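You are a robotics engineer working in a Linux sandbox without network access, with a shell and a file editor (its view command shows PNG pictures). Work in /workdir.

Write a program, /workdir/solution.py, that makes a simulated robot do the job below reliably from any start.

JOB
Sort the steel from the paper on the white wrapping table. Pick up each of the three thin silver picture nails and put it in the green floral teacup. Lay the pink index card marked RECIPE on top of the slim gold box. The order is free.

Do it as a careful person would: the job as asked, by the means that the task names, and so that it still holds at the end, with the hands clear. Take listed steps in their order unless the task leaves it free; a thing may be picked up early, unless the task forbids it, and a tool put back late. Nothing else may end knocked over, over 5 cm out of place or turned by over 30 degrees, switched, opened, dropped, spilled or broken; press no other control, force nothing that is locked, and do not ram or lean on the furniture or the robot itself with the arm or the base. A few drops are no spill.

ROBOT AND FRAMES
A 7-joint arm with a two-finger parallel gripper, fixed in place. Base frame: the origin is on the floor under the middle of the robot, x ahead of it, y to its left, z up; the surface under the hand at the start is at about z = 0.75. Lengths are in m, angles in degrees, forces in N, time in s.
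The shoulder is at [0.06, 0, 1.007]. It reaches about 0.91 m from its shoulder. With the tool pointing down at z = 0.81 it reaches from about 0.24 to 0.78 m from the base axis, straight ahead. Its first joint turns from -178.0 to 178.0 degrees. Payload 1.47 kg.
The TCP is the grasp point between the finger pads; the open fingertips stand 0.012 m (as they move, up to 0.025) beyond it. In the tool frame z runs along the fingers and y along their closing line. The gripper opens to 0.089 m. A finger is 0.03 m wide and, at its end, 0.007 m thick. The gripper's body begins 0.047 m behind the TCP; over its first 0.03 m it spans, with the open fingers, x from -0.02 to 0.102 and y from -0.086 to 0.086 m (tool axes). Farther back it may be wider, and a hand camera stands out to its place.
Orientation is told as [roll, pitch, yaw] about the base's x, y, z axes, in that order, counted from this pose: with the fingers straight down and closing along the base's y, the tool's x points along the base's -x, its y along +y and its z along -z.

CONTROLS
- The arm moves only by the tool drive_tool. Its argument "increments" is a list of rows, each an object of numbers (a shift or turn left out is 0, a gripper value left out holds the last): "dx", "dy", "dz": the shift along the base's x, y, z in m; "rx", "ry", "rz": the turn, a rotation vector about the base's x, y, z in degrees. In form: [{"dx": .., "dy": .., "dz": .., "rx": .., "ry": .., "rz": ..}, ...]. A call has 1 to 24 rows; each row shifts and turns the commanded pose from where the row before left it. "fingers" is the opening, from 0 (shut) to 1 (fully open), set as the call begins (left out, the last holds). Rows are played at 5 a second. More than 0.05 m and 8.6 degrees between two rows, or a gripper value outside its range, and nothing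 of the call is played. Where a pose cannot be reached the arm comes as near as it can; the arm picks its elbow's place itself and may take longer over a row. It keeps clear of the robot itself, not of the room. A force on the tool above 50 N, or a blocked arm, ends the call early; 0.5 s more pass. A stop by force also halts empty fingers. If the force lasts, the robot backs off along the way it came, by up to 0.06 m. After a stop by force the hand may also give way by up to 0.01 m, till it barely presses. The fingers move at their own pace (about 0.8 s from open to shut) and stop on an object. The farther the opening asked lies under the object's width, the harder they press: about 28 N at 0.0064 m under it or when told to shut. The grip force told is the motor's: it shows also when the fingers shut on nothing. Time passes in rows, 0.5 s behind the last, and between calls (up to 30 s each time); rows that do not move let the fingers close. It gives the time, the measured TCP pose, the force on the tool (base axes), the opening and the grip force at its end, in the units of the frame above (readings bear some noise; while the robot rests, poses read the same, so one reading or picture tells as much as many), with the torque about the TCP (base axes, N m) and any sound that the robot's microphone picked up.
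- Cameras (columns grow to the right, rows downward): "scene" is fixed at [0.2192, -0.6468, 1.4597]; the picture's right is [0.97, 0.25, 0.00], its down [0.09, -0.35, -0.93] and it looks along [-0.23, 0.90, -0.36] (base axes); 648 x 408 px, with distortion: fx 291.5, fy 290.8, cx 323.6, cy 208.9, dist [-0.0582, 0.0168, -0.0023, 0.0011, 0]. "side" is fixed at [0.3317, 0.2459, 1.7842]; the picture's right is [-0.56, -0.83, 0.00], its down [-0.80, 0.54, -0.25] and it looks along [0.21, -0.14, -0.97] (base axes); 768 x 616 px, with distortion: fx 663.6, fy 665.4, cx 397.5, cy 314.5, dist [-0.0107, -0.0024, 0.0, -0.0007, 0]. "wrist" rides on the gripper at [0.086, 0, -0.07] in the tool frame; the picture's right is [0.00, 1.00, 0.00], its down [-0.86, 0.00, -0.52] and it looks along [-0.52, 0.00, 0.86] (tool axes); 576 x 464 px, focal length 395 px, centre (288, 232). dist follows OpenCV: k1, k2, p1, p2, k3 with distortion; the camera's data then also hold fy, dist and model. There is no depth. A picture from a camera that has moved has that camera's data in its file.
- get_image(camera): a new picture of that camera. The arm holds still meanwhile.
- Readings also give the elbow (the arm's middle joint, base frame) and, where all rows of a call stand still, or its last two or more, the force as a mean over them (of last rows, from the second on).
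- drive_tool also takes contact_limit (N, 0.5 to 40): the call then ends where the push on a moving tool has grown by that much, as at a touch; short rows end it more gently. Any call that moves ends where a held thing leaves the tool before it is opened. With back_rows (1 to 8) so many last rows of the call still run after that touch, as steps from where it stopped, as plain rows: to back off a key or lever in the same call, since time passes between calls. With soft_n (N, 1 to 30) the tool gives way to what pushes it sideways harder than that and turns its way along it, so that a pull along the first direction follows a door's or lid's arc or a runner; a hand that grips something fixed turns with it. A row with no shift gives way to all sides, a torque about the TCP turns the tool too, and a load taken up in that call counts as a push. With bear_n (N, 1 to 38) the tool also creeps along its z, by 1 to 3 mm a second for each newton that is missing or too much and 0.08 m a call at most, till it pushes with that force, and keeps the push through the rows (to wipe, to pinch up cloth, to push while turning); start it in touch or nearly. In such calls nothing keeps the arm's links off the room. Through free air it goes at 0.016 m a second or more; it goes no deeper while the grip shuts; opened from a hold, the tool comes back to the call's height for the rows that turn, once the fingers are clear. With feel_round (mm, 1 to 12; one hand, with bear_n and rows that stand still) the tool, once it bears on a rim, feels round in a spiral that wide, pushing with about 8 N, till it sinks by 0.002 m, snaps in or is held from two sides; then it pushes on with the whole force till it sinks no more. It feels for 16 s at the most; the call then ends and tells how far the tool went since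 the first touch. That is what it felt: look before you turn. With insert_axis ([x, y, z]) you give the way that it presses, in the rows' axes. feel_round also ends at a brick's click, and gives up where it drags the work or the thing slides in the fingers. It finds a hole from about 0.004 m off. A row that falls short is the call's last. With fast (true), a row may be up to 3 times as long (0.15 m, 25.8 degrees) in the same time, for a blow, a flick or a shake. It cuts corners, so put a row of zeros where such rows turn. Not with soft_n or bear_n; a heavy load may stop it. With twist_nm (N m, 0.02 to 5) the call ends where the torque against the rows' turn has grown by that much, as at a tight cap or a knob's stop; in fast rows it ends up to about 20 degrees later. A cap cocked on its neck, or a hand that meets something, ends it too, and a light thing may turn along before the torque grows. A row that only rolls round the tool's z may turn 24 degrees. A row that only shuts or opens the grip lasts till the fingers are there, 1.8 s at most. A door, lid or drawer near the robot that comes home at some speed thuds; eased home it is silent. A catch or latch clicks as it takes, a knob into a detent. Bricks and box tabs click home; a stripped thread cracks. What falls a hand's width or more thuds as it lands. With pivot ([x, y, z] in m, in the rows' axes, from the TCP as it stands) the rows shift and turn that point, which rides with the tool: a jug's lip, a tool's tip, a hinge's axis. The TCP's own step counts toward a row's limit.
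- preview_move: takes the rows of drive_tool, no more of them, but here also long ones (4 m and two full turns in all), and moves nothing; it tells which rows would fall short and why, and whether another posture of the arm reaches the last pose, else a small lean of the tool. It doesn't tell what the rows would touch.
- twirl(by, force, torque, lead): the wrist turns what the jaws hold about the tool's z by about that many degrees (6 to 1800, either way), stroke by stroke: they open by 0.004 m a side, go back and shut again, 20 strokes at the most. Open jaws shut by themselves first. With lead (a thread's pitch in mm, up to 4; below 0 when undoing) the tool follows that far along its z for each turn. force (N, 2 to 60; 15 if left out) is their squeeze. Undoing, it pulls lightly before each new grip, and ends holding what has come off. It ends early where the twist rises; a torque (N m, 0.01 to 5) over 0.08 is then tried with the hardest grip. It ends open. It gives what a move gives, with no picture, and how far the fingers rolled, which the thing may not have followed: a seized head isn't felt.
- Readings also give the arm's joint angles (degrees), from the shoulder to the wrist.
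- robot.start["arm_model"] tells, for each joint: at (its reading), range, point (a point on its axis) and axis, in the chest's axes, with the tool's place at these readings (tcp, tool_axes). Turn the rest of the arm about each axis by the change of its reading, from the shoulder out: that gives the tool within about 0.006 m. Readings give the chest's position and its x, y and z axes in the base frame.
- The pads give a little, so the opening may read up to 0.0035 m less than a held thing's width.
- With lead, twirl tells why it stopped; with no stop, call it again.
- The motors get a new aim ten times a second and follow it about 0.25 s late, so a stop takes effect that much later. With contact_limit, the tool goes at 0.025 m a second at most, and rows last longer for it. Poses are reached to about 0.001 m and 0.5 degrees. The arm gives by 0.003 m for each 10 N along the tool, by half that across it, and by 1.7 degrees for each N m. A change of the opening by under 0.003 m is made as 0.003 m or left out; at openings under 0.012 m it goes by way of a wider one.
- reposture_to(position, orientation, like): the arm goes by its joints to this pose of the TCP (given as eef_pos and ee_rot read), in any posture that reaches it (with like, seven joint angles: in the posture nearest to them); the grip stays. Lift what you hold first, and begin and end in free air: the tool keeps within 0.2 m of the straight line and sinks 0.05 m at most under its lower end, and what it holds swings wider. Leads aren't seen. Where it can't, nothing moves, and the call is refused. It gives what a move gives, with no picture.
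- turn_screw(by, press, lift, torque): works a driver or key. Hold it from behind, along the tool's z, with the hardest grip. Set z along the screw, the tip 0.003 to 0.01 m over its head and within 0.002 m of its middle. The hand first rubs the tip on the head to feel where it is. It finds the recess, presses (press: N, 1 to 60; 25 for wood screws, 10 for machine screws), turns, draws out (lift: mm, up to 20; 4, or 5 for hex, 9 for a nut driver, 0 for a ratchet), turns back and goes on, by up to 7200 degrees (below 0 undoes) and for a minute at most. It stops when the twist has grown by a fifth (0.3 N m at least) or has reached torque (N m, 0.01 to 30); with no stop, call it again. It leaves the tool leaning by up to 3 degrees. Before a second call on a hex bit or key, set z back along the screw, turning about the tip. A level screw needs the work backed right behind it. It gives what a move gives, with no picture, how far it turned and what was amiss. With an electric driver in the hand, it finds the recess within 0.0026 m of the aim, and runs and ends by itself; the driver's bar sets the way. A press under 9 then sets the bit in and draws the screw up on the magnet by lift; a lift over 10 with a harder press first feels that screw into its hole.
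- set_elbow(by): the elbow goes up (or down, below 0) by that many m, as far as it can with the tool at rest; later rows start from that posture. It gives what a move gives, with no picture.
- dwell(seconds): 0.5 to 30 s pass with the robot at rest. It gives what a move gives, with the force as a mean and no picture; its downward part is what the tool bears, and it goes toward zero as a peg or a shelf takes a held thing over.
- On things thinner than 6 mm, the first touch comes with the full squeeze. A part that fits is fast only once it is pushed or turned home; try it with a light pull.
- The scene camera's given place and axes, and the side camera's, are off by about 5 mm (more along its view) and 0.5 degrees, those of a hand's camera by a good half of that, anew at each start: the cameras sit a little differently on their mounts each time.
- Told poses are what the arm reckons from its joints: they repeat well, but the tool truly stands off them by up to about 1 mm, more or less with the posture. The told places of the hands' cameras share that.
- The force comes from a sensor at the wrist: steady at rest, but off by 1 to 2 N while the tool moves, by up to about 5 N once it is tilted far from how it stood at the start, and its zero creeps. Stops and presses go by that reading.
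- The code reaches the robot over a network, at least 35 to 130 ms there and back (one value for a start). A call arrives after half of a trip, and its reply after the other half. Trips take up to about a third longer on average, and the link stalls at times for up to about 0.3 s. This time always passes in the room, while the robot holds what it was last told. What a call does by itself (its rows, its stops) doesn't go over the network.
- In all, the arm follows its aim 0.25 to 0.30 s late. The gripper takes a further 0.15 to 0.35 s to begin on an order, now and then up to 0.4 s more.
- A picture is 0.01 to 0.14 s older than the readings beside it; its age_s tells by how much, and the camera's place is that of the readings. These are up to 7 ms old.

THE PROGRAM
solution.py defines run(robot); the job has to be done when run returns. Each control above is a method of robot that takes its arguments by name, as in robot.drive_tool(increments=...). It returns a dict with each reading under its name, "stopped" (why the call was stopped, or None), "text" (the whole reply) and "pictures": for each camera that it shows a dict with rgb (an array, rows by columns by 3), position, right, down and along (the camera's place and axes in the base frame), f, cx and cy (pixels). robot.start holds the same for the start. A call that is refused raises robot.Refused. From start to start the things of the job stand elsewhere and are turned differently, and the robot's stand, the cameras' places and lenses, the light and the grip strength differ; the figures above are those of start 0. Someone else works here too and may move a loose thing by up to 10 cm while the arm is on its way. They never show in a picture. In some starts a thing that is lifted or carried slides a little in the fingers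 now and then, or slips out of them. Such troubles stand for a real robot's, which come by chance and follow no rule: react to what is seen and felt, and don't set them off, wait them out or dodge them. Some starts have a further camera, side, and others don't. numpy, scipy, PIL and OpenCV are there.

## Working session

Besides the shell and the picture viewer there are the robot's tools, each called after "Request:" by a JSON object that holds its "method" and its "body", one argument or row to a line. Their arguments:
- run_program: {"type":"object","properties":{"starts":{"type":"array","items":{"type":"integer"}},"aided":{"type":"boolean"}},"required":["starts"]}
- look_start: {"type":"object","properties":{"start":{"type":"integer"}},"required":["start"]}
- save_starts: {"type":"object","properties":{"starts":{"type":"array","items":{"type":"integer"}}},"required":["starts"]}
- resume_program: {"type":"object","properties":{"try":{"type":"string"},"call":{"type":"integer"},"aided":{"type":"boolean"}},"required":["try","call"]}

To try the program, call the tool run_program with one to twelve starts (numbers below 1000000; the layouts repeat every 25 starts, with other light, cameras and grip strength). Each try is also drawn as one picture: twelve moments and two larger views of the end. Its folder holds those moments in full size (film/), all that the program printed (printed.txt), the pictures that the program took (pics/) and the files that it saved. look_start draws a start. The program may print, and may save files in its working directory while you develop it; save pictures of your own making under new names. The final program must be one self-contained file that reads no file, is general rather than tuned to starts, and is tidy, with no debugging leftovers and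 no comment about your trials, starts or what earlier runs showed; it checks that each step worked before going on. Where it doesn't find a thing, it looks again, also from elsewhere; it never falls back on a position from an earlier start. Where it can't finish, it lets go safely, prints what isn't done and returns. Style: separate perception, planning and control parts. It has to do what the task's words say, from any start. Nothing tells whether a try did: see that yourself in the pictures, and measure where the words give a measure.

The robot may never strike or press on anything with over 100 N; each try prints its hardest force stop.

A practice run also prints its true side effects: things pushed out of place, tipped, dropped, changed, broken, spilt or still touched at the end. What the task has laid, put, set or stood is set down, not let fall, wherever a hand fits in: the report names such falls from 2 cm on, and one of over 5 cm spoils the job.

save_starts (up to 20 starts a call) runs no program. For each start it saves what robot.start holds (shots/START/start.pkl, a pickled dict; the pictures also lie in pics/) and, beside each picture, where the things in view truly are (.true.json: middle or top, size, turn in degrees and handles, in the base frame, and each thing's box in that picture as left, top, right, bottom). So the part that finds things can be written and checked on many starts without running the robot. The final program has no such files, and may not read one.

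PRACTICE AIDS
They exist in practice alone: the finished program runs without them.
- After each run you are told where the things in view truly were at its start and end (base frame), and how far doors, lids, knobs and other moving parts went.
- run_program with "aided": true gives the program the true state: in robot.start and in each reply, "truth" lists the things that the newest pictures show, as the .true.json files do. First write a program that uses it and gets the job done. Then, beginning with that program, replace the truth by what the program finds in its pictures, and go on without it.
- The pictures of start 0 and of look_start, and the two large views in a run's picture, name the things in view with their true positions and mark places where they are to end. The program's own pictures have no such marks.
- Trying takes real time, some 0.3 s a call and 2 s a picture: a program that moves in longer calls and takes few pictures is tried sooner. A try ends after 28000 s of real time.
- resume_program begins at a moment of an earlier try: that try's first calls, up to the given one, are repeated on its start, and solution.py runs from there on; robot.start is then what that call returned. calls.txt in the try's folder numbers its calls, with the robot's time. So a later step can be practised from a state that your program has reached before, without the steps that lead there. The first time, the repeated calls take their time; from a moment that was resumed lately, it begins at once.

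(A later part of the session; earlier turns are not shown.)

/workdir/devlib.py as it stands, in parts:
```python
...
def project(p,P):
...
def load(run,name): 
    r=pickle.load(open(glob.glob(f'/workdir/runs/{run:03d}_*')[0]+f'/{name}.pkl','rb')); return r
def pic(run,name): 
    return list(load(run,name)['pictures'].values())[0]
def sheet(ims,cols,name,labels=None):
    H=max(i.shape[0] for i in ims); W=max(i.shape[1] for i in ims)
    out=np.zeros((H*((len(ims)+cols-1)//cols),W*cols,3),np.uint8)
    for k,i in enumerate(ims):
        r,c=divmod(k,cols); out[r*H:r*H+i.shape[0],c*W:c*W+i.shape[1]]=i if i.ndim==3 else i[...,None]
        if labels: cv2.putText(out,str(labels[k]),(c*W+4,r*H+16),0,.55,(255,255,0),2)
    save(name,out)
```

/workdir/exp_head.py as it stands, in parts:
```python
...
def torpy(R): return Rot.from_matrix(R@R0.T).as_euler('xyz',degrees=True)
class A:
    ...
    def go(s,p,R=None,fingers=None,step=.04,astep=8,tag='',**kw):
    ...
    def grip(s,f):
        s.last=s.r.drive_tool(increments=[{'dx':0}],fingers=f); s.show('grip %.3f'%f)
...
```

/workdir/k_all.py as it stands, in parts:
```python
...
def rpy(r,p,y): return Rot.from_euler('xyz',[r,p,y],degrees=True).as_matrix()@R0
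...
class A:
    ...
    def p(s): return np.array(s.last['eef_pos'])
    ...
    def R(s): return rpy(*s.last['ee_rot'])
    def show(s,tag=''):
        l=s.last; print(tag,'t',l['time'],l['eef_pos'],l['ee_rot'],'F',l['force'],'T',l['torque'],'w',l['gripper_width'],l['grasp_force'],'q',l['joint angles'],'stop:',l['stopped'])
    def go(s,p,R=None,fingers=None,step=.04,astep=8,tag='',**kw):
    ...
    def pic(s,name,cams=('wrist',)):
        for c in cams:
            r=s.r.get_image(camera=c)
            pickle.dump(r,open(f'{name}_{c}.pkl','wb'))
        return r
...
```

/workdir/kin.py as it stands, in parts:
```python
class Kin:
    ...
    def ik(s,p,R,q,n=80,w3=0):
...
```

View /workdir/view/a.jpg

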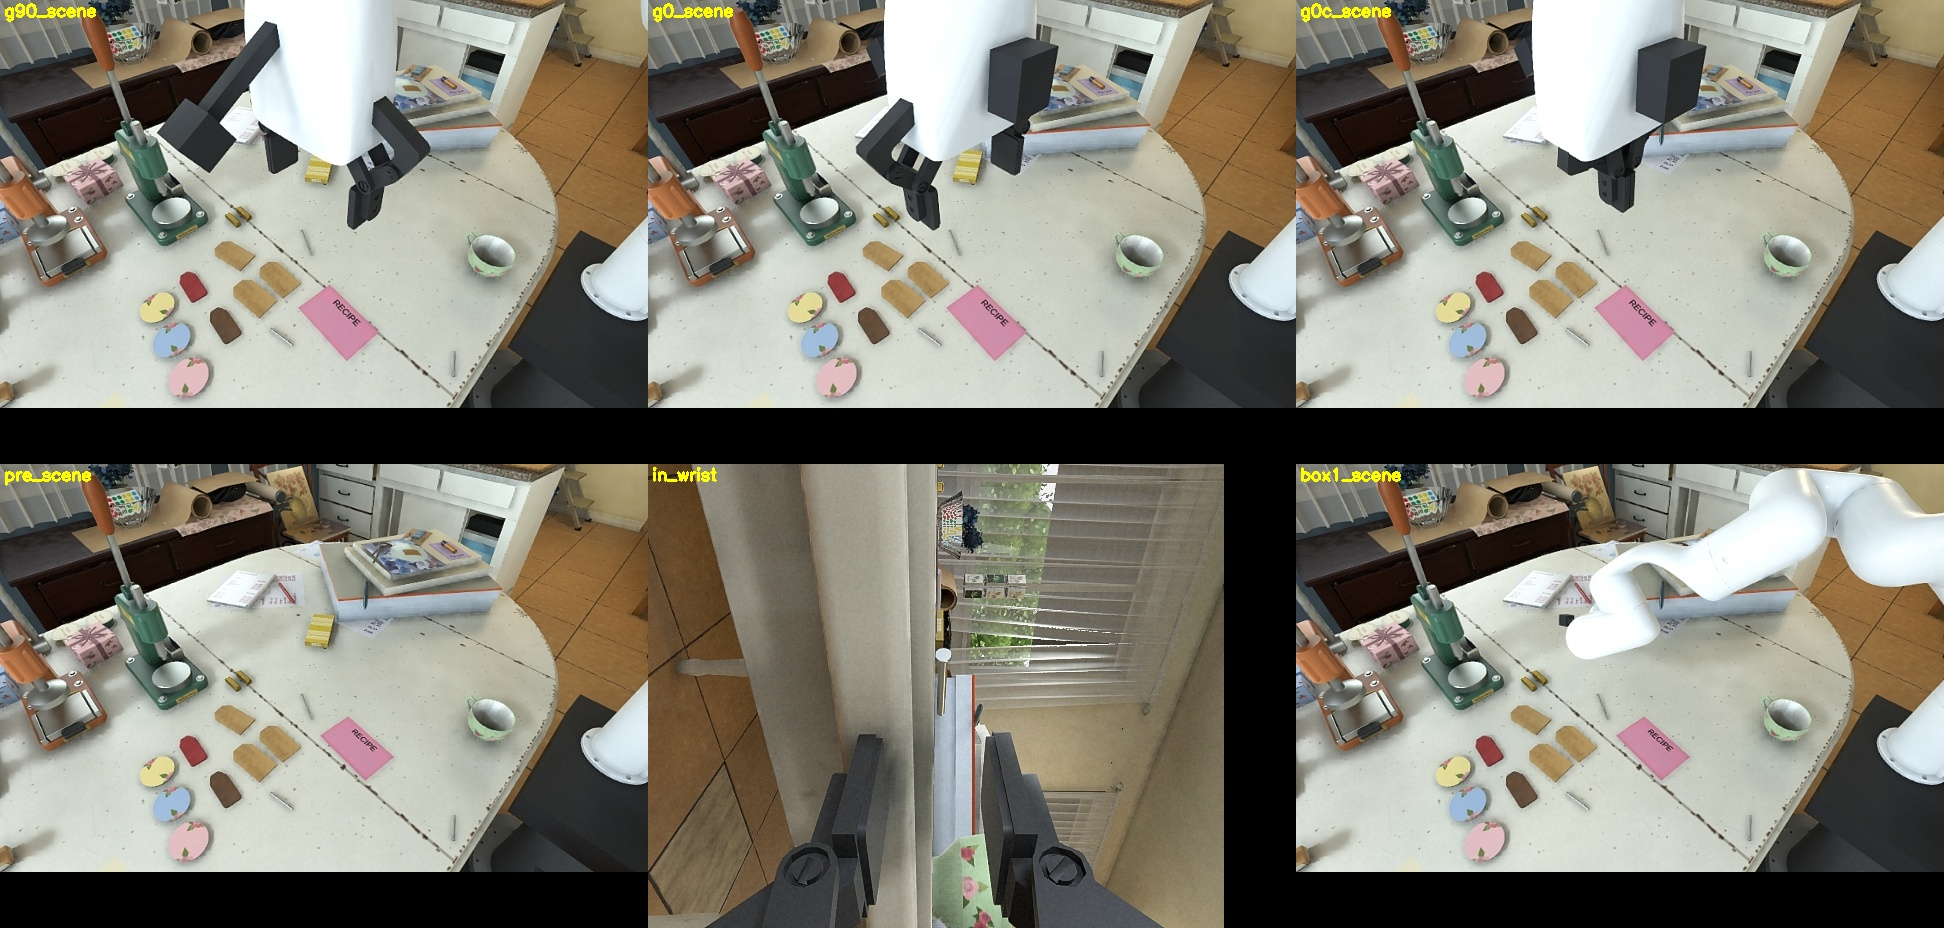

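Request:
{"method": "run_program", "body": {
  "starts": [10],
  "aided": true
}}

```text
start 10: the program ran to its end; ended at 54 s after 69 calls; force stops 0; side effects: none; picture: runs/006_start10/film.png
truly, at the start (base frame, m): picture nail middle [0.451, 0.523, 0.752], turned -171.0 degrees; floral teacup middle [0.287, 0.137, 0.778], turned -16.0 degrees; picture nail middle [0.221, 0.356, 0.752], turned -63.0 degrees; picture nail middle [0.576, 0.35, 0.752], turned 154.0 degrees; index card middle [0.407, 0.432, 0.751], turned 176.0 degrees; slim gold box middle [0.745, 0.143, 0.758], turned -54.0 degrees; wooden gift tag middle [0.55, 0.45, 0.752], turned -90.0 degrees; wooden gift tag middle [0.55, 0.51, 0.752], turned -84.0 degrees; leather key fob middle [0.54, 0.58, 0.752], turned -95.0 degrees
truly, at the end (base frame, m): picture nail middle [0.451, 0.523, 0.752], turned -171.0 degrees; floral teacup middle [0.287, 0.137, 0.778], turned -16.0 degrees; picture nail middle [0.221, 0.356, 0.752], turned -63.0 degrees; picture nail middle [0.576, 0.35, 0.752], turned 154.0 degrees; index card middle [0.751, 0.134, 0.767], turned 135.0 degrees; slim gold box middle [0.745, 0.143, 0.758], turned -54.0 degrees; ballpoint pen middle [0.701, 0.016, 0.833], turned -52.0 degrees; sleeve of brass eyelets middle [0.74, 0.395, 0.756], turned 180.0 degrees; sleeve of brass eyelets middle [0.74, 0.425, 0.756], turned 180.0 degrees; invoice middle [0.71, -0.025, 0.75], its own corners [[0.765, 0.084, 0.75], [0.627, 0.064, 0.75], [0.655, -0.134, 0.75], [0.793, -0.114, 0.75]], 100% lying open; wooden gift tag middle [0.66, 0.48, 0.752], turned -78.0 degrees; wooden gift tag middle [0.55, 0.45, 0.752], turned -90.0 degrees; eyelet press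 ram middle [0.83, 0.52, 0.922], slid to -0.0 (shut 0.0, open 0.042); ballpoint pen middle [0.96, 0.08, 0.756], turned -20.0 degrees; wooden gift tag middle [0.55, 0.51, 0.752], turned -84.0 degrees; pack of paper napkins middle [0.712, -0.151, 0.889], turned -115.0 degrees
truly, parts that move: eyelet press ram slides from 0 (shut) to 42 (open) mm: -0 at the start, -0 to -0 on the way, -0 at the end
ed pose now lies on the row's line, as far along as the tool got
grip 0.000 t 34.5 [0.158, 0.4475, 0.7509] [90.0, 0.1, -90.3] F [-0.2, 1.9, 1.6] T [-0.05, 0.04, -0.32] w 0.0023 24.6 q [99.9, 57.1, 10.4, 105.4, -77.2, 102.9, 74.8] stop: None
   TRUE [([0.237, 0.448, 0.753], -171.0, 2, [0.75, 0.757])]
 ->[0.158  0.4475 0.8009] t 36.2 [0.1579, 0.4473, 0.8009] [90.1, 0.0, -90.1] F [-0.2, 2.2, 0.5] T [0.0, 0.09, -0.36] w 0.0023 24.1 q [99.4, 48.8, 11.2, 110.7, -76.8, 103.7, 71.8] stop: None
   TRUE [([0.237, 0.448, 0.803], -171.0, 2, [0.799, 0.808])]
 ->[0.35 0.45 0.88] t 38.4 [0.35, 0.4514, 0.8799] [75.1, 0.1, -109.8] F [-0.9, 1.7, -0.2] T [-0.08, -0.03, -0.2] w 0.0023 24.9 q [77.7, 35.0, 5.7, 105.8, -73.3, 88.3, 52.5] stop: None
   TRUE [([0.423, 0.426, 0.863], 170.0, 13, [0.846, 0.879])]
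 ->[0.7108 0.19   0.8666] t 41.5 [0.7112, 0.1898, 0.8671] [62.0, 0.0, -143.9] F [-0.1, 1.2, 0.0] T [-0.08, -0.01, -0.1] w 0.0023 23.8 q [38.6, 48.7, -8.6, 78.7, -62.9, 67.6, 31.0] stop: None
   TRUE [([0.754, 0.132, 0.833], 137.0, 26, [0.802, 0.864])]
 ->[0.7108 0.19   0.8286] t 44.2 [0.711, 0.1894, 0.829] [62.0, 0.0, -144.0] F [-0.3, 1.2, 0.1] T [-0.07, 0.0, -0.09] w 0.0023 24.1 q [38.6, 52.8, -8.9, 77.8, -63.4, 66.1, 34.0] stop: None
   TRUE [([0.753, 0.132, 0.795], 137.0, 26, [0.764, 0.826])]
grip 0.300 t 46.1 [0.7109, 0.1893, 0.8288] [62.0, 0.0, -144.5] F [-0.1, 1.2, -0.1] T [-0.1, 0.0, -0.13] w 0.0268 0.0 q [38.6, 53.1, -8.8, 77.2, -63.0, 66.7, 33.9] stop: None
   TRUE [([0.753, 0.132, 0.786], 136.0, 21, [0.761, 0.811])]
grip 0.600 t 47.8 [0.7108, 0.1893, 0.8288] [62.0, 0.0, -144.5] F [0.0, 1.1, -0.1] T [-0.09, 0.01, -0.13] w 0.0528 0.0 q [38.6, 53.1, -8.8, 77.2, -63.0, 66.7, 33.9] stop: None
   TRUE [([0.752, 0.133, 0.78], 135.0, 14, [0.762, 0.798])]
grip 1.000 t 49.6 [0.7108, 0.1893, 0.8288] [62.0, 0.0, -144.5] F [0.0, 1.1, -0.1] T [-0.1, 0.0, -0.13] w 0.0888 0.0 q [38.6, 53.1, -8.8, 77.2, -63.0, 66.7, 33.9] stop: None
   TRUE [([0.751, 0.134, 0.767], 135.0, 0, [0.766, 0.769])]
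 ->[0.6873 0.2217 0.8288] t 51.5 [0.6875, 0.2219, 0.8284] [62.0, 0.0, -144.4] F [0.1, 0.9, 0.1] T [-0.07, 0.02, -0.13] w 0.0888 0.0 q [41.8, 52.9, -7.7, 77.2, -61.7, 70.0, 35.1] stop: None
   TRUE [([0.751, 0.134, 0.767], 135.0, 0, [0.766, 0.769])]
   TRUE [([0.745, 0.143, 0.758], -54.0, 0, [0.75, 0.766])]
 ->[0.6875 0.2219 0.9284] t 53.2 [0.6869, 0.2217, 0.9281] [62.0, 0.0, -144.5] F [-0.2, 1.1, -0.5] T [-0.13, -0.05, -0.1] w 0.0888 0.0 q [42.3, 43.3, -7.7, 78.0, -60.2, 74.5, 27.1] stop: None
```

```bash
cd /workdir; sed -n 5,21p runs/006_start10/printed.txt | sed 's/q \[[^]]*\]//; s/T \[[^]]*\]//' | cut -c1-170; 
python3 - <<'E'
from k_all import *; from devlib import *
ims=[]
def boxlines(lo,hi):
    import itertools
    C=np.array(list(itertools.product(*zip(lo,hi))))
    return [(C[i],C[j]) for i in range(8) for j in range(i) if (C[i]!=C[j]).sum()==1]
for n,yaw,z in (('g90',-90,1.121),('g0',180,1.1185),('g0c',180,1.1185)):
    r=load(5,n+'_scene'); p=r['pictures']['scene']; R=rpy(0,0,yaw); t=np.array([.38,.5,z])
    im=cv2.resize(p['rgb'],None,fx=2,fy=2,interpolation=cv2.INTER_CUBIC)
    for lo,hi,col in [((-.02,-.045,-.077),(.02,.045,-.047),(255,0,0)),((-.037,-.05,-.15),(.037,.05,-.11),(0,200,0)),((-.06,-.02,-.13),(-.03,.02,-.09),(0,128,255)),((.07,-.015,-.095),(.11,.015,-.06),(255,255,0))]:
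        for a,b in boxlines(lo,hi):
            uv=project(p,np.array([a,b])@R.T+t)*2
            cv2.line(im,tuple(uv[0].astype(int)),tuple(uv[1].astype(int)),col,1)
    ims.append(im[:480,300:900])
sheet(ims,3,'view/a.jpg')
print(r.keys())
n=['over_wrist','pre_wrist','shut_wrist','up_wrist','box0_wrist','box1_wrist','open10_wrist','end_wrist']
sheet([cv2.resize(pic(6,x)['rgb'],None,fx=.75,fy=.75,interpolation=cv2.INTER_AREA) for x in n],4,'view/b.jpg',n)
s=open('exp_head.py').read()
s=s.replace("'stop:',l['stopped'])","(l['stopped'] or '')[:60])").replace("'q',l['joint angles']","'q',np.round(l['joint angles']).astype(int).tolist()").replace(",'T',l['torque']","")
s=s.replace("pickle.dump(r,","r.update({k:s.last[k] for k in ('eef_pos','ee_rot','gripper_width')}); pickle.dump(r,")
open('exp_head.py','w').write(s)
E
```

```text
 ->[0.407 0.432 0.8  ] t 11.7 [0.4071, 0.4318, 0.7996] [0.2, -0.3, -89.7] F [-0.2, 0.1, 0.0]  w 0.0536 0.1  stop: None
 ->[0.407 0.432 0.765] t 13.7 [0.4077, 0.4314, 0.7747] [0.2, -0.2, -89.8] F [-0.1, -0.2, 1.1]  w 0.0536 0.0  stop: stopped in row 7: the force on the tool changed by as m
   TRUE [([0.407, 0.432, 0.751], 176.0, 0, [0.75, 0.752])]
turn ->[0.4077 0.4314 0.7747] t 16.0 [0.4087, 0.4321, 0.7744] [0.0, 0.5, -150.1] F [1.7, -0.1, 5.0]  w 0.054 0.8  stop: None
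   TRUE [([0.406, 0.435, 0.751], 171.0, 0, [0.75, 0.752])]
drag ->[0.3087 0.4321 0.7744] t 19.1 [0.3084, 0.4324, 0.7744] [0.0, -0.2, -86.3] F [2.0, 0.8, 4.9]  w 0.0536 1.3  stop: None
   TRUE [([0.336, 0.445, 0.751], -156.0, 0, [0.75, 0.752])]
drag ->[0.1794 0.4524 0.7744] t 21.6 [0.1791, 0.4513, 0.774] [0.3, -0.2, -109.7] F [1.7, 1.2, 4.7]  w 0.054 1.3  stop: None
   TRUE [([0.237, 0.448, 0.751], -171.0, 0, [0.75, 0.752])]
 ->[0.1791 0.4513 0.844 ] t 22.9 [0.1784, 0.4511, 0.8429] [-0.1, 0.1, -109.7] F [0.0, 0.6, 0.4]  w 0.0536 0.1  stop: None
   TRUE [([0.237, 0.448, 0.751], -171.0, 0, [0.75, 0.752])]
 ->[0.1   0.448 0.85 ] t 25.2 [0.1013, 0.4488, 0.8502] [45.2, 0.0, -90.2] F [0.1, 1.0, 0.0]  w 0.0312 0.0  stop: None
 ->[0.08  0.448 0.8  ] t 27.4 [0.079, 0.4484, 0.7996] [90.0, 0.2, -89.7] F [-0.4, 2.1, 0.5]  w 0.0312 0.0  stop: None
 ->[0.08  0.448 0.751] t 28.5 [0.0807, 0.4479, 0.751] [89.7, -0.2, -90.4] F [-0.5, 2.2, 0.4]  w 0.0312 0.0  stop: None
 ->[0.1735 0.448  0.751 ] t 32.9 [0.1578, 0.4476, 0.7507] [90.0, 0.2, -90.3] F [-1.3, 2.1, 0.9]  w 0.0312 0.1  stop: stopped in row 3: the force on the tool changed by as
grip 0.000 t 34.5 [0.158, 0.4475, 0.7509] [90.0, 0.1, -90.3] F [-0.2, 1.9, 1.6]  w 0.0023 24.6  stop: None
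   TRUE [([0.237, 0.448, 0.753], -171.0, 2, [0.75, 0.757])]
dict_keys(['stopped', 'text', 'taken', 'truth', 'pictures'])
```

View /workdir/view/a.jpg

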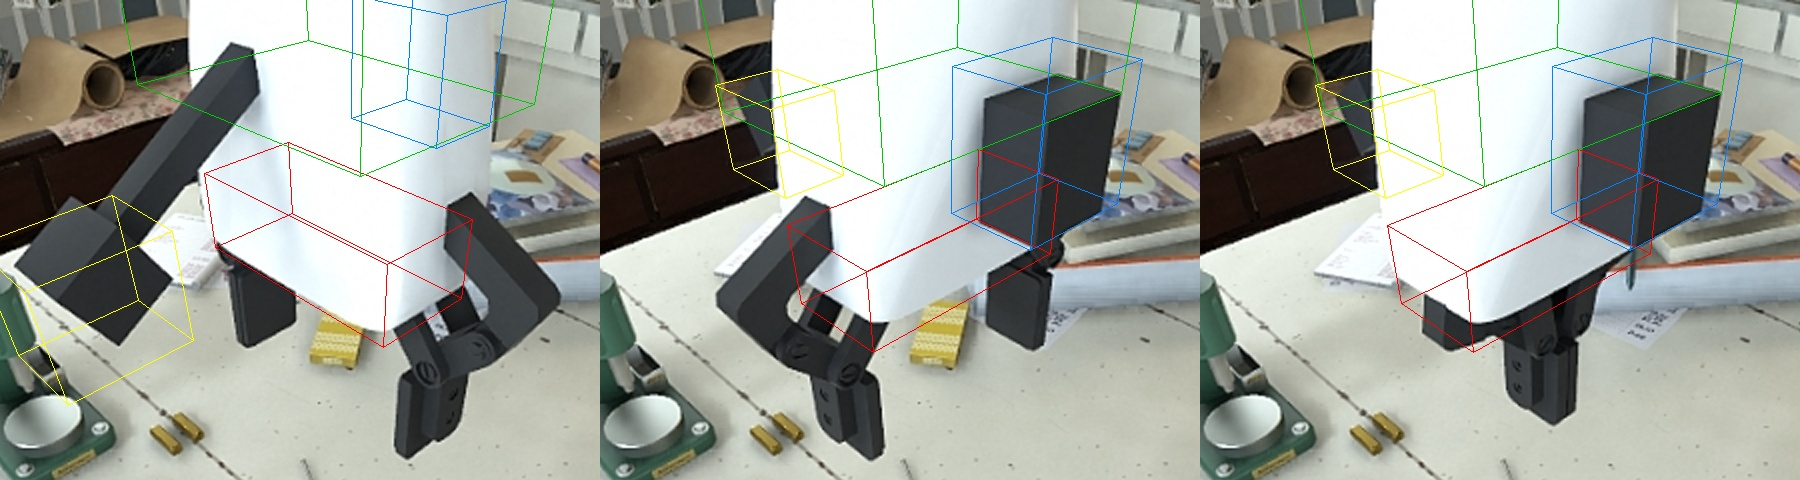

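View /workdir/view/b.jpg

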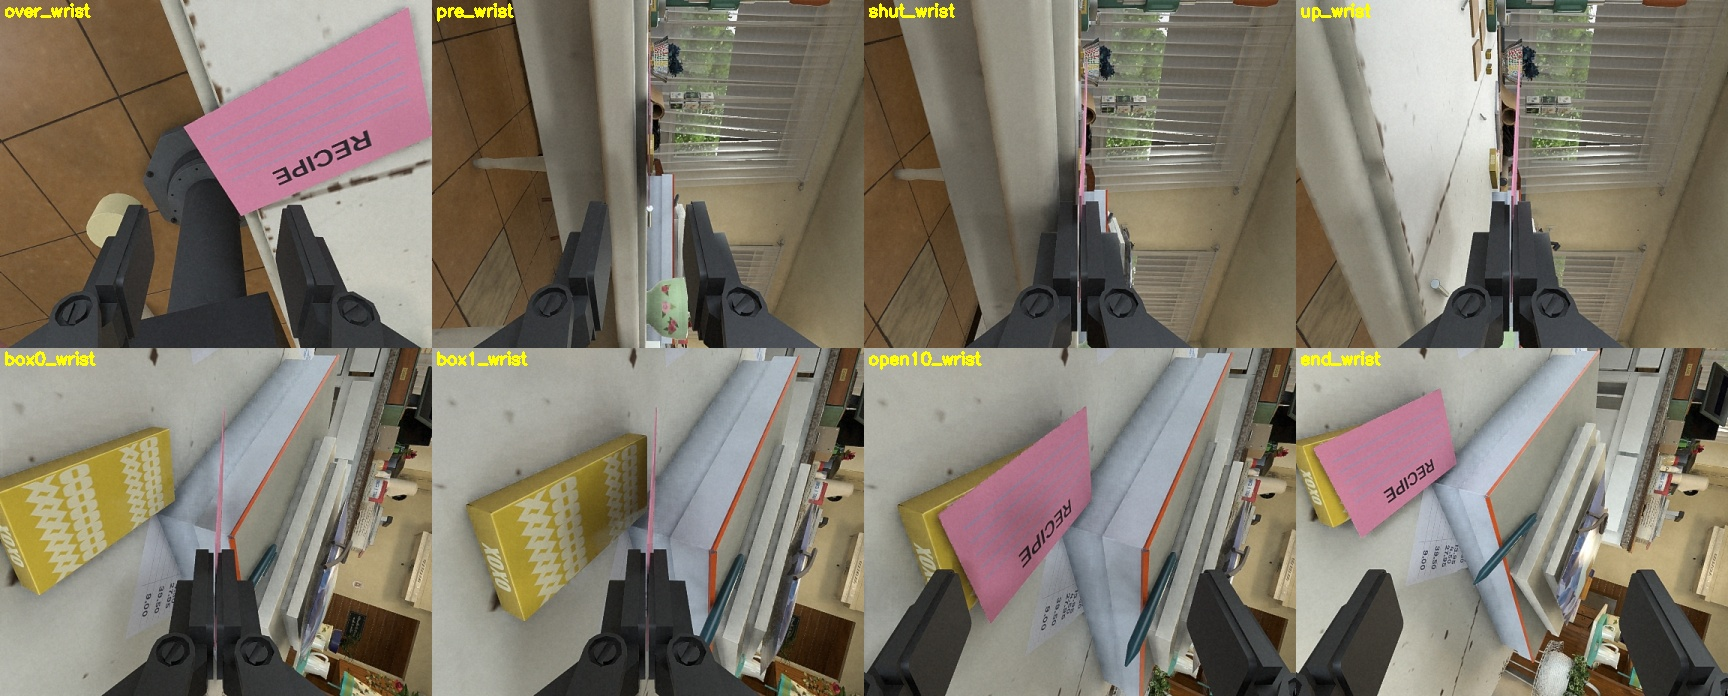

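```bash
cd /workdir
cat > exp_3.py <<'E'
def down(h): return rpy(0,0,h+180)   # camera toward heading h
def run(robot):
    a=A(robot); K=Kin(robot.start)
    show=a.show; a.show=lambda *x:None
    def T():
        r=robot.get_image(camera='scene'); t=[t for t in r['truth'] if t['name']=='index card'][0]
        return np.array(t['centre'][:2]+[t['yaw']])
    def rep(p,R,like):
        q,e=K.ik(np.array(p),R,np.radians(like),w3=.1)
        a.last=robot.reposture_to(position=list(map(float,p)),orientation=list(map(float,torpy(R))),like=list(np.degrees(q)))
    rep([.38,.4,.9],down(90),[50,0,0,90,0,90,0])
    def trial(name,f,N,R,step=.01,bear=True):
        c=T(); a.go([c[0],c[1],.80],R,fingers=f); c=T()
        off=-R[:,2]*.024; a.go([c[0]+off[0],c[1]+off[1],.785],R)
        a.go(a.p+[0,0,-.03],R,contact_limit=3,step=.005)
        if bear: a.last=robot.drive_tool(increments=[{'dx':0}]*4,bear_n=N)
        else: a.last=robot.drive_tool(increments=[{'dz':-N*.0003}])
        kw=dict(bear_n=N) if bear else {}
        for d,t in (([-.05,0,0],0),([.05,0,0],0),([0,-.05,0],0),([0,.05,0],0),([0,0,0],30),([0,0,0],-30)):
            if t and (f==0 or abs(R[2,2])<.99): continue
            c0=T(); n=int(.05/step)
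            a.last=robot.drive_tool(increments=[dict(dx=d[0]/n,dy=d[1]/n,rz=t/n)]*n,**kw)
            print(name,d,t,'->',np.round(T()-c0,3),'F',a.last['force'],a.last['torque'],a.last['eef_pos'][2])
        a.go(a.p+[0,0,.03])
    trial('open5',.6,5,down(90))
    trial('open15',.6,15,down(90))
    trial('open8pos',.6,8,down(90),bear=False)
    trial('open5slow',.6,5,down(90),step=.003)
    trial('shut5',0,5,down(90))
    trial('shut2',0,2,down(90))
    trial('pitch5',.6,5,down(90)@Rot.from_euler('y',20,degrees=True).as_matrix())
E
cat exp_head.py kin.py exp_3.py > solution.py
```

```text
(no output)
```

Request:
{"method": "run_program", "body": {
  "starts": [10],
  "aided": true
}}

```text
start 10: the program ran to its end; ended at 123 s after 158 calls; force stops 1, the hardest at 50 N; side effects: none; picture: runs/007_start10/film.png
truly, at the start (base frame, m): picture nail middle [0.451, 0.523, 0.752], turned -171.0 degrees; floral teacup middle [0.287, 0.137, 0.778], turned -16.0 degrees; picture nail middle [0.221, 0.356, 0.752], turned -63.0 degrees; picture nail middle [0.576, 0.35, 0.752], turned 154.0 degrees; index card middle [0.407, 0.432, 0.751], turned 176.0 degrees; slim gold box middle [0.745, 0.143, 0.758], turned -54.0 degrees; wooden gift tag middle [0.55, 0.45, 0.752], turned -90.0 degrees; wooden gift tag middle [0.55, 0.51, 0.752], turned -84.0 degrees; leather key fob middle [0.54, 0.58, 0.752], turned -95.0 degrees
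truly, at the end (base frame, m): picture nail middle [0.451, 0.523, 0.752], turned -171.0 degrees; floral teacup middle [0.287, 0.137, 0.778], turned -16.0 degrees; picture nail middle [0.221, 0.356, 0.752], turned -63.0 degrees; picture nail middle [0.576, 0.35, 0.752], turned 154.0 degrees; index card middle [0.447, 0.424, 0.751], turned 175.0 degrees; slim gold box middle [0.745, 0.143, 0.758], turned -54.0 degrees; wooden gift tag middle [0.566, 0.449, 0.752], turned -91.0 degrees; wooden gift tag middle [0.563, 0.521, 0.752], turned -90.0 degrees; leather key fob middle [0.54, 0.58, 0.752], turned -95.0 degrees; wooden gift tag middle [0.66, 0.48, 0.752], turned -78.0 degrees; badge blank middle [0.5, 0.67, 0.753], turned -180.0 degrees; leather key fob middle [0.65, 0.58, 0.752], turned -95.0 degrees; badge blank middle [0.575, 0.66, 0.753], turned -150.0 degrees; badge blank middle [0.65, 0.65, 0.753], turned -120.0 degrees; sleeve of brass eyelets middle [0.74, 0.425, 0.756], turned 180.0 degrees; sleeve of brass eyelets middle [0.74, 0.395, 0.756], turned 180.0 degrees
.045 0.   ] F [-0.3, -5.7, 13.3] [-0.27, -0.05, -0.03] 0.773
open15 [0, 0, 0] 30 -> [0. 0. 0.] F [-3.7, 0.3, 12.8] [-0.12, 0.05, -0.15] 0.7716
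open15 [0, 0, 0] -30 -> [ 0.  0. -1.] F [3.1, 2.6, 11.5] [-0.1, -0.13, 0.02] 0.7691
open8pos [-0.05, 0, 0] 0 -> [-0.031  0.001  0.   ] F [1.7, -0.1, 4.3] [0.01, -0.09, 0.01] 0.7745
open8pos [0.05, 0, 0] 0 -> [0.027 0.001 1.   ] F [-2.5, -0.3, 6.7] [-0.07, 0.09, 0.02] 0.7742
open8pos [0, -0.05, 0] 0 -> [ 0.002 -0.042  0.   ] F [-0.1, 2.8, 5.8] [-0.01, 0.04, -0.01] 0.7744
open8pos [0, 0.05, 0] 0 -> [0.    0.041 0.   ] F [0.2, -2.8, 7.6] [-0.03, -0.03, -0.02] 0.7746
open8pos [0, 0, 0] 30 -> [0.001 0.    1.   ] F [-1.4, -0.4, 6.6] [0.01, -0.01, -0.1] 0.7744
open8pos [0, 0, 0] -30 -> [-0.001 -0.001 -1.   ] F [-0.2, -0.4, 6.7] [-0.02, 0.04, 0.08] 0.7745
open5slow [-0.05, 0, 0] 0 -> [-0.042  0.002  0.   ] F [2.0, -0.2, 5.1] [-0.04, -0.08, 0.0] 0.7743
open5slow [0.05, 0, 0] 0 -> [0.041 0.    1.   ] F [-2.5, -0.3, 5.0] [-0.04, -0.01, 0.01] 0.7745
open5slow [0, -0.05, 0] 0 -> [ 0.002 -0.046  0.   ] F [-0.2, 2.6, 4.9] [-0.05, -0.02, 0.01] 0.7745
open5slow [0, 0.05, 0] 0 -> [ 0.     0.045 -1.   ] F [-0.4, -2.0, 5.0] [-0.03, -0.16, -0.05] 0.7745
open5slow [0, 0, 0] 30 -> [-0.001  0.     1.   ] F [0.6, -0.4, 4.5] [0.03, -0.06, -0.08] 0.7744
open5slow [0, 0, 0] -30 -> [ 0.    -0.001 -1.   ] F [-0.2, 1.0, 5.1] [0.04, -0.09, 0.06] 0.7743
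shut5 [-0.05, 0, 0] 0 -> [-0.043  0.001 -1.   ] F [2.1, -0.4, 5.7] [-0.05, -0.08, 0.01] 0.7766
shut5 [0.05, 0, 0] 0 -> [0.038 0.    0.   ] F [-2.5, -0.3, 4.7] [-0.04, -0.02, 0.0] 0.7765
shut5 [0, -0.05, 0] 0 -> [ 0.001 -0.042  0.   ] F [0.1, 2.1, 4.2] [-0.03, 0.0, 0.0] 0.7765
shut5 [0, 0.05, 0] 0 -> [0.    0.036 0.   ] F [-0.3, -1.9, 4.5] [-0.03, 0.02, 0.0] 0.7766
shut2 [-0.05, 0, 0] 0 -> [-0.024  0.001  0.   ] F [0.8, 0.1, 2.3] [0.03, -0.02, -0.01] 0.7766
shut2 [0.05, 0, 0] 0 -> [0.01  0.001 0.   ] F [-0.8, 0.0, 2.6] [-0.02, -0.03, 0.01] 0.7764
shut2 [0, -0.05, 0] 0 -> [ 0.002 -0.026  0.   ] F [0.2, 1.0, 2.2] [-0.02, 0.0, 0.02] 0.7767
shut2 [0, 0.05, 0] 0 -> [0.    0.016 0.   ] F [-0.6, -0.8, 2.7] [0.04, -0.01, 0.01] 0.7767
pitch5 [-0.05, 0, 0] 0 -> [-3.3e-02 -1.0e-03 -2.0e+00] F [1.3, 0.0, 4.7] [-0.07, -0.08, -0.02] 0.7783
pitch5 [0.05, 0, 0] 0 -> [0.034 0.    1.   ] F [-2.1, 0.3, 4.6] [-0.02, 0.01, 0.0] 0.7782
pitch5 [0, -0.05, 0] 0 -> [ 0.004 -0.043  0.   ] F [-0.3, 5.5, 11.6] [-0.04, 0.02, -0.04] 0.7779
pitch5 [0, 0.05, 0] 0 -> [-0.001  0.019 -1.   ] F [-0.3, 0.3, 0.6] [-0.08, -0.05, 0.0] 0.78
```

```bash
cd /workdir; head -10 runs/007_start10/printed.txt | cut -c1-150; grep -n -i -E "force|stop" runs/007_start10/calls.txt | cut -c1-250| head; sed -n 20,30p runs/007_start10/calls.txt | cut -c1-160
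cat > exp_4.py <<'E'
def down(h): return rpy(0,0,h+180)   # camera toward heading h
def U(h): return np.array([np.cos(np.radians(h)),np.sin(np.radians(h)),0])
def run(robot):
    a=A(robot); K=Kin(robot.start)
    show=a.show; a.show=lambda *x:None
    def T():
        r=robot.get_image(camera='scene'); t=[t for t in r['truth'] if t['name']=='index card'][0]
        return np.array(t['centre'][:2]+[t['yaw']])
    def rep(p,R,like):
        q,e=K.ik(np.array(p),R,np.radians(like),w3=.1)
        a.last=robot.reposture_to(position=list(map(float,p)),orientation=list(map(float,torpy(R))),like=list(np.degrees(q)))
    rep([.38,.4,.9],down(180),[50,0,0,90,0,90,-90])
    def push(name,h,half,dist,turn,f,lift,step=.01):
        """push along heading h (near a card axis)"""
        c=T(); h=c[2]+90*round((h-c[2])/90)
        hh=h if np.cos(np.radians(h-70))>-.5 else h+180
        p=np.r_[c[:2],.80]-U(h)*(half+.02); a.go(p,down(hh),fingers=f)
        a.go(a.p*[1,1,0]+[0,0,.765],down(hh),contact_limit=3,step=.005); z=a.p[2]
        a.last=robot.drive_tool(increments=[dict(dz=lift)])
        n=int(dist/step); rows=[]
        for k in range(n):
            d=U(h+turn*(k+.5)/n)*dist/n; rows.append(dict(dx=d[0],dy=d[1],rz=turn/n))
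        p0=a.p; a.last=robot.drive_tool(increments=rows)
        c1=T(); print(name,'z',z,a.p[2],'hand',np.round(a.p-p0,3),'card',c,np.round(c1-c,3),'F',a.last['force'],a.last['stopped'])
        a.pic(name); a.go(a.p-U(h+turn)*.005); a.go(a.p+[0,0,.03])
    push('short',180,.0635,.07,0,.5,.0003)
    push('long',-90,.038,.08,0,.5,.0008)
    push('longturn',90,.038,.12,25,.5,.0005)
    push('longturn2',-90,.038,.12,-40,.5,.0005)
    push('fast',90,.038,.14,0,.5,.0005,step=.02)
    push('shut',-90,.038,.08,0,0.1,.0005)
E
cat exp_head.py kin.py exp_4.py > solution.py
```

```text
open5 [-0.05, 0, 0] 0 -> [-0.033  0.001  0.   ] F [2.0, -0.1, 4.7] [-0.04, -0.06, 0.0] 0.7744
open5 [0.05, 0, 0] 0 -> [0.029 0.    0.   ] F [-1.5, 0.9, 3.6] [-0.01, -0.01, 0.02] 0.7746
open5 [0, -0.05, 0] 0 -> [ 0.    -0.044  0.   ] F [-0.3, 1.9, 4.1] [0.0, 0.0, 0.0] 0.7746
open5 [0, 0.05, 0] 0 -> [0.    0.043 1.   ] F [-0.1, -1.7, 4.0] [0.03, 0.04, 0.01] 0.7748
open5 [0, 0, 0] 30 -> [ 0.002 -0.004  2.   ] F [-1.6, -1.2, 6.5] [-0.06, 0.02, -0.08] 0.7745
open5 [0, 0, 0] -30 -> [-0.001  0.002 -1.   ] F [1.1, -0.6, 4.7] [-0.04, 0.02, 0.06] 0.7744
open15 [-0.05, 0, 0] 0 -> [0. 0. 0.] F [-1.2, 0.1, 2.2] [-0.07, 0.0, 0.01] 0.7751
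open15 [0.05, 0, 0] 0 -> [0.044 0.004 0.   ] F [-6.3, 0.4, 14.1] [-0.13, 0.35, -0.05] 0.7739
open15 [0, -0.05, 0] 0 -> [ 0.005 -0.021  0.   ] F [-1.0, -0.5, 3.2] [0.07, 0.13, -0.02] 0.7753
open15 [0, 0.05, 0] 0 -> [0.006 0.045 0.   ] F [-0.3, -5.7, 13.3] [-0.27, -0.05, -0.03] 0.773
20 15.1 s get_image
21 16.7 s drive_tool
22 16.8 s get_image
23 16.9 s get_image
24 18.6 s drive_tool
25 18.6 s get_image
26 19.6 s drive_tool
27 19.8 s get_image
28 20.6 s drive_tool
29 20.7 s get_image
30 21.5 s drive_tool
```

Request:
{"method": "run_program", "body": {
  "starts": [10],
  "aided": true
}}

```text
start 10: the program ran to its end; ended at 56 s after 55 calls; force stops 0; side effects: none; picture: runs/008_start10/film.png
truly, at the start (base frame, m): picture nail middle [0.451, 0.523, 0.752], turned -171.0 degrees; floral teacup middle [0.287, 0.137, 0.778], turned -16.0 degrees; picture nail middle [0.221, 0.356, 0.752], turned -63.0 degrees; picture nail middle [0.576, 0.35, 0.752], turned 154.0 degrees; index card middle [0.407, 0.432, 0.751], turned 176.0 degrees; slim gold box middle [0.745, 0.143, 0.758], turned -54.0 degrees; wooden gift tag middle [0.55, 0.45, 0.752], turned -90.0 degrees; wooden gift tag middle [0.55, 0.51, 0.752], turned -84.0 degrees; leather key fob middle [0.54, 0.58, 0.752], turned -95.0 degrees
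truly, at the end (base frame, m): picture nail middle [0.451, 0.523, 0.752], turned -171.0 degrees; floral teacup middle [0.287, 0.137, 0.778], turned -16.0 degrees; picture nail middle [0.221, 0.356, 0.752], turned -63.0 degrees; picture nail middle [0.576, 0.35, 0.752], turned 154.0 degrees; index card middle [0.369, 0.403, 0.751], turned 163.0 degrees; slim gold box middle [0.745, 0.143, 0.758], turned -54.0 degrees; wooden gift tag middle [0.55, 0.45, 0.752], turned -90.0 degrees; wooden gift tag middle [0.55, 0.51, 0.752], turned -84.0 degrees; leather key fob middle [0.54, 0.58, 0.752], turned -95.0 degrees; badge blank middle [0.5, 0.67, 0.753], turned -180.0 degrees; wooden gift tag middle [0.66, 0.48, 0.752], turned -78.0 degrees; badge blank middle [0.575, 0.66, 0.753], turned -150.0 degrees; leather key fob middle [0.65, 0.58, 0.752], turned -95.0 degrees; badge blank middle [0.65, 0.65, 0.753], turned -120.0 degrees; sleeve of brass eyelets middle [0.74, 0.425, 0.756], turned 180.0 degrees; sleeve of brass eyelets middle [0.74, 0.395, 0.756], turned 180.0 degrees
short z 0.7768 0.778 hand [-0.07   0.005  0.001] card [  0.407   0.432 176.   ] [0. 0. 0.] F [0.1, 0.1, -0.3] None
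long z 0.7736 0.7741 hand [-0.005 -0.08  -0.   ] card [  0.407   0.432 176.   ] [-0.005 -0.077  0.   ] F [-0.3, 0.3, -0.2] None
longturn z 0.7737 0.7737 hand [-0.019  0.119  0.   ] card [  0.402   0.355 176.   ] [-3.20e-02  1.12e-01 -3.35e+02] F [0.1, 0.1, 0.3] None
longturn2 z 0.7738 0.7739 hand [ 0.002 -0.117  0.   ] card [   0.37     0.467 -159.   ] [-1.90e-02 -1.21e-01  3.22e+02] F [-0.1, 0.0, -0.2] None
fast z 0.7737 0.7736 hand [ 0.04   0.134 -0.   ] card [  0.351   0.346 163.   ] [0.04  0.129 0.   ] F [0.5, 0.2, 0.0] None
shut z 0.7751 0.7751 hand [-0.024 -0.077  0.   ] card [  0.391   0.475 163.   ] [-0.022 -0.072  0.   ] F [-0.2, 0.2, 0.1] None
```

```bash
cd /workdir
cat > exp_5.py <<'E'
def down(h): return rpy(0,0,h+180)   # camera toward heading h
def U(h): return np.array([np.cos(np.radians(h)),np.sin(np.radians(h)),0])
def lean(R,t): return R@Rot.from_euler('y',t,degrees=True).as_matrix()   # fingers swing toward camera side
CAM=np.array([.086,0,-.07])
def view(xy,h,head,t=31.2):
    R=lean(down(head),t); return np.r_[xy[:2],.75+h]-R@CAM,R
def run(robot):
    a=A(robot); K=Kin(robot.start)
    def T(name,cam='side'):
        r=robot.get_image(camera=cam); t=[t for t in r['truth'] if t['name']==name]
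        print('   TRUE',[(x['centre'],x.get('yaw'),x.get('tilt'),x['size'][0]) for x in t]); return t
    def rep(p,R):
        az=np.degrees(np.arctan2(p[1],p[0]-.06)); hd=np.degrees(np.arctan2(R[1,0],R[0,0]))
        q,e=K.ik(np.array(p),R,np.radians([az,0,0,90,0,90,-((hd-az+180)%360-180)]),w3=.1)
        a.last=robot.reposture_to(position=list(map(float,p)),orientation=list(map(float,torpy(R))),like=list(np.degrees(q))); a.show('rep')
    k=0
    for r,azs in ((.33,(-50,-10,30,70)),(.62,(55,30,5,-20))):
        for az in azs:
            p,R=view(U(az)*r+[.06,0,0],.38,az)
            if k==0: rep(p,R)
            else: a.go(p,R)
            a.pic('sv%d'%k); k+=1
    cup=np.array(T('floral teacup')[0]['centre']); caz=np.degrees(np.arctan2(cup[1],cup[0]-.06))
    a.go(*view(cup,.22,caz)); a.pic('cup')
    a.go([cup[0],cup[1],.86],down(caz),fingers=0)
    for d in (0,.012,.018,.024):
        a.go(np.r_[cup[:2],.85]+U(caz+90)*d,down(caz)); a.go(a.p*[1,1,0]+[0,0,.77],contact_limit=1.5,step=.005,tag='probe %.3f'%d); a.go(a.p*[1,1,0]+[0,0,.85])
    T('floral teacup')
    for i,n in enumerate(sorted(T('picture nail'),key=lambda t:t['size'][0])):
        c=np.array(n['centre']); az=np.degrees(np.arctan2(c[1],c[0]-.06)); hd=az+(n['yaw']-az+90)%180-90
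        a.go(*view(c,.20,hd),fingers=1); r=a.pic('nail%d'%i)
        n=[t for t in r['truth'] if t['name']=='picture nail' and t['size'][0]==n['size'][0]][0]; c=np.array(n['centre']); hd=az+(n['yaw']-az+90)%180-90
        long=n['size'][0]>.06; g=c+U(hd)*(.019 if long else 0)
        a.go([g[0],g[1],.80],down(hd),fingers=.25); a.pic('hover%d'%i)
        a.go([g[0],g[1],.765],down(hd),contact_limit=3,step=.005)
        a.grip(0); a.go(a.p+[0,0,.04]); a.pic('held%d'%i); a.go(a.p*[1,1,0]+[0,0,.87])
        cup=np.array(T('floral teacup')[0]['centre'])
        if not long:
            a.go([cup[0],cup[1],.86],down(caz)); a.pic('overcup%d'%i)
            a.go([cup[0],cup[1],.755+.016+.025],down(caz),contact_limit=2,step=.005)
        else:
            R=lean(down(caz+80),45); mid=R@[-.019,0,.023]; p=np.r_[cup[:2],.755+.036]+U(caz+80)*.004-mid
            a.go(p+[0,0,.06],R); a.pic('overcup%d'%i,('wrist','scene'))
            a.go(p,R,contact_limit=2,step=.005)
        T('picture nail'); a.pic('incup%d'%i); a.grip(.17); a.go(a.p+[0,0,.08]); T('picture nail')
    a.go(*view(cup,.2,caz),fingers=1); a.pic('cupend'); T('floral teacup')
    t=T('index card')[0]; c=np.array(t['centre']); hd=60+(t['yaw']-60+90)%180-90
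    a.go([c[0],c[1],.8],down(hd)); t=T('index card')[0]; c=np.array(t['centre']); hd=60+(t['yaw']-60+90)%180-90
    a.go([c[0],c[1],.78],down(hd)); a.go([c[0],c[1],.755],down(hd),contact_limit=3,step=.005); a.go(a.p+[0,0,.0005])
    for d in (60,-100):
        a.last=robot.drive_tool(increments=[dict(rz=d/12)]*12); a.show('turn %d'%d); T('index card')
    a.last=robot.drive_tool(increments=[dict(rz=5)]*4);T('index card')
    a.go(a.p+[0,0,.05])
E
cat exp_head.py kin.py exp_5.py > solution.py
```

```text
(no output)
```

Request:
{"method": "run_program", "body": {
  "starts": [6],
  "aided": true
}}

```text
start 6: the program crashed; ended at 0 s after 1 calls; force stops 0; side effects: none; picture: runs/009_start6/film.png
truly, at the start (base frame, m): picture nail middle [0.496, 0.247, 0.752], turned -155.0 degrees; floral teacup middle [0.39, 0.085, 0.778], turned 161.0 degrees; picture nail middle [0.416, 0.386, 0.752], turned -125.0 degrees; picture nail middle [0.581, 0.067, 0.752], turned -160.0 degrees; index card middle [0.297, 0.352, 0.751], turned -147.0 degrees; slim gold box middle [0.795, -0.007, 0.758], turned -54.0 degrees
truly, at the end (base frame, m): picture nail middle [0.496, 0.247, 0.752], turned -155.0 degrees; floral teacup middle [0.39, 0.085, 0.778], turned 161.0 degrees; picture nail middle [0.416, 0.386, 0.752], turned -125.0 degrees; picture nail middle [0.581, 0.067, 0.752], turned -160.0 degrees; index card middle [0.297, 0.352, 0.751], turned -147.0 degrees; slim gold box middle [0.795, -0.007, 0.758], turned -54.0 degrees
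Traceback (most recent call last):
  File "solution.py", line 87, in run
    if k==0: rep(p,R)
             ~~~^^^^^
  File "solution.py", line 82, in rep
    a.last=robot.reposture_to(position=list(map(float,p)),orientation=list(map(float,torpy(R))),like=list(np.degrees(q))); a.show('rep')
           ~~~~~~~~~~~~~~~~~~^^^^^^^^^^^^^^^^^^^^^^^^^^^^^^^^^^^^^^^^^^^^^^^^^^^^^^^^^^^^^^^^^^^^^^^^^^^^^^^^^^^^^^^^^^^^
Refused: it found no way there; nothing moved
```

```bash
cd /workdir; python3 - <<'E'
s=open('exp_5.py').read()
s=s.replace("""    k=0
    for r,azs in ((.33,(-50,-10,30,70)),(.62,(55,30,5,-20))):""","""    k=0; az=np.degrees(np.arctan2(a.p[1],a.p[0]-.06)); rep(a.p,down(az))
    for r,azs in ((.33,(70,30,-10,-50)),(.62,(-20,5,30,55))):""").replace("""            if k==0: rep(p,R)
            else: a.go(p,R)""","            a.go(p,R)")
open('exp_5.py','w').write(s)
E
cat exp_head.py kin.py exp_5.py > solution.py
```

```text
(no output)
```

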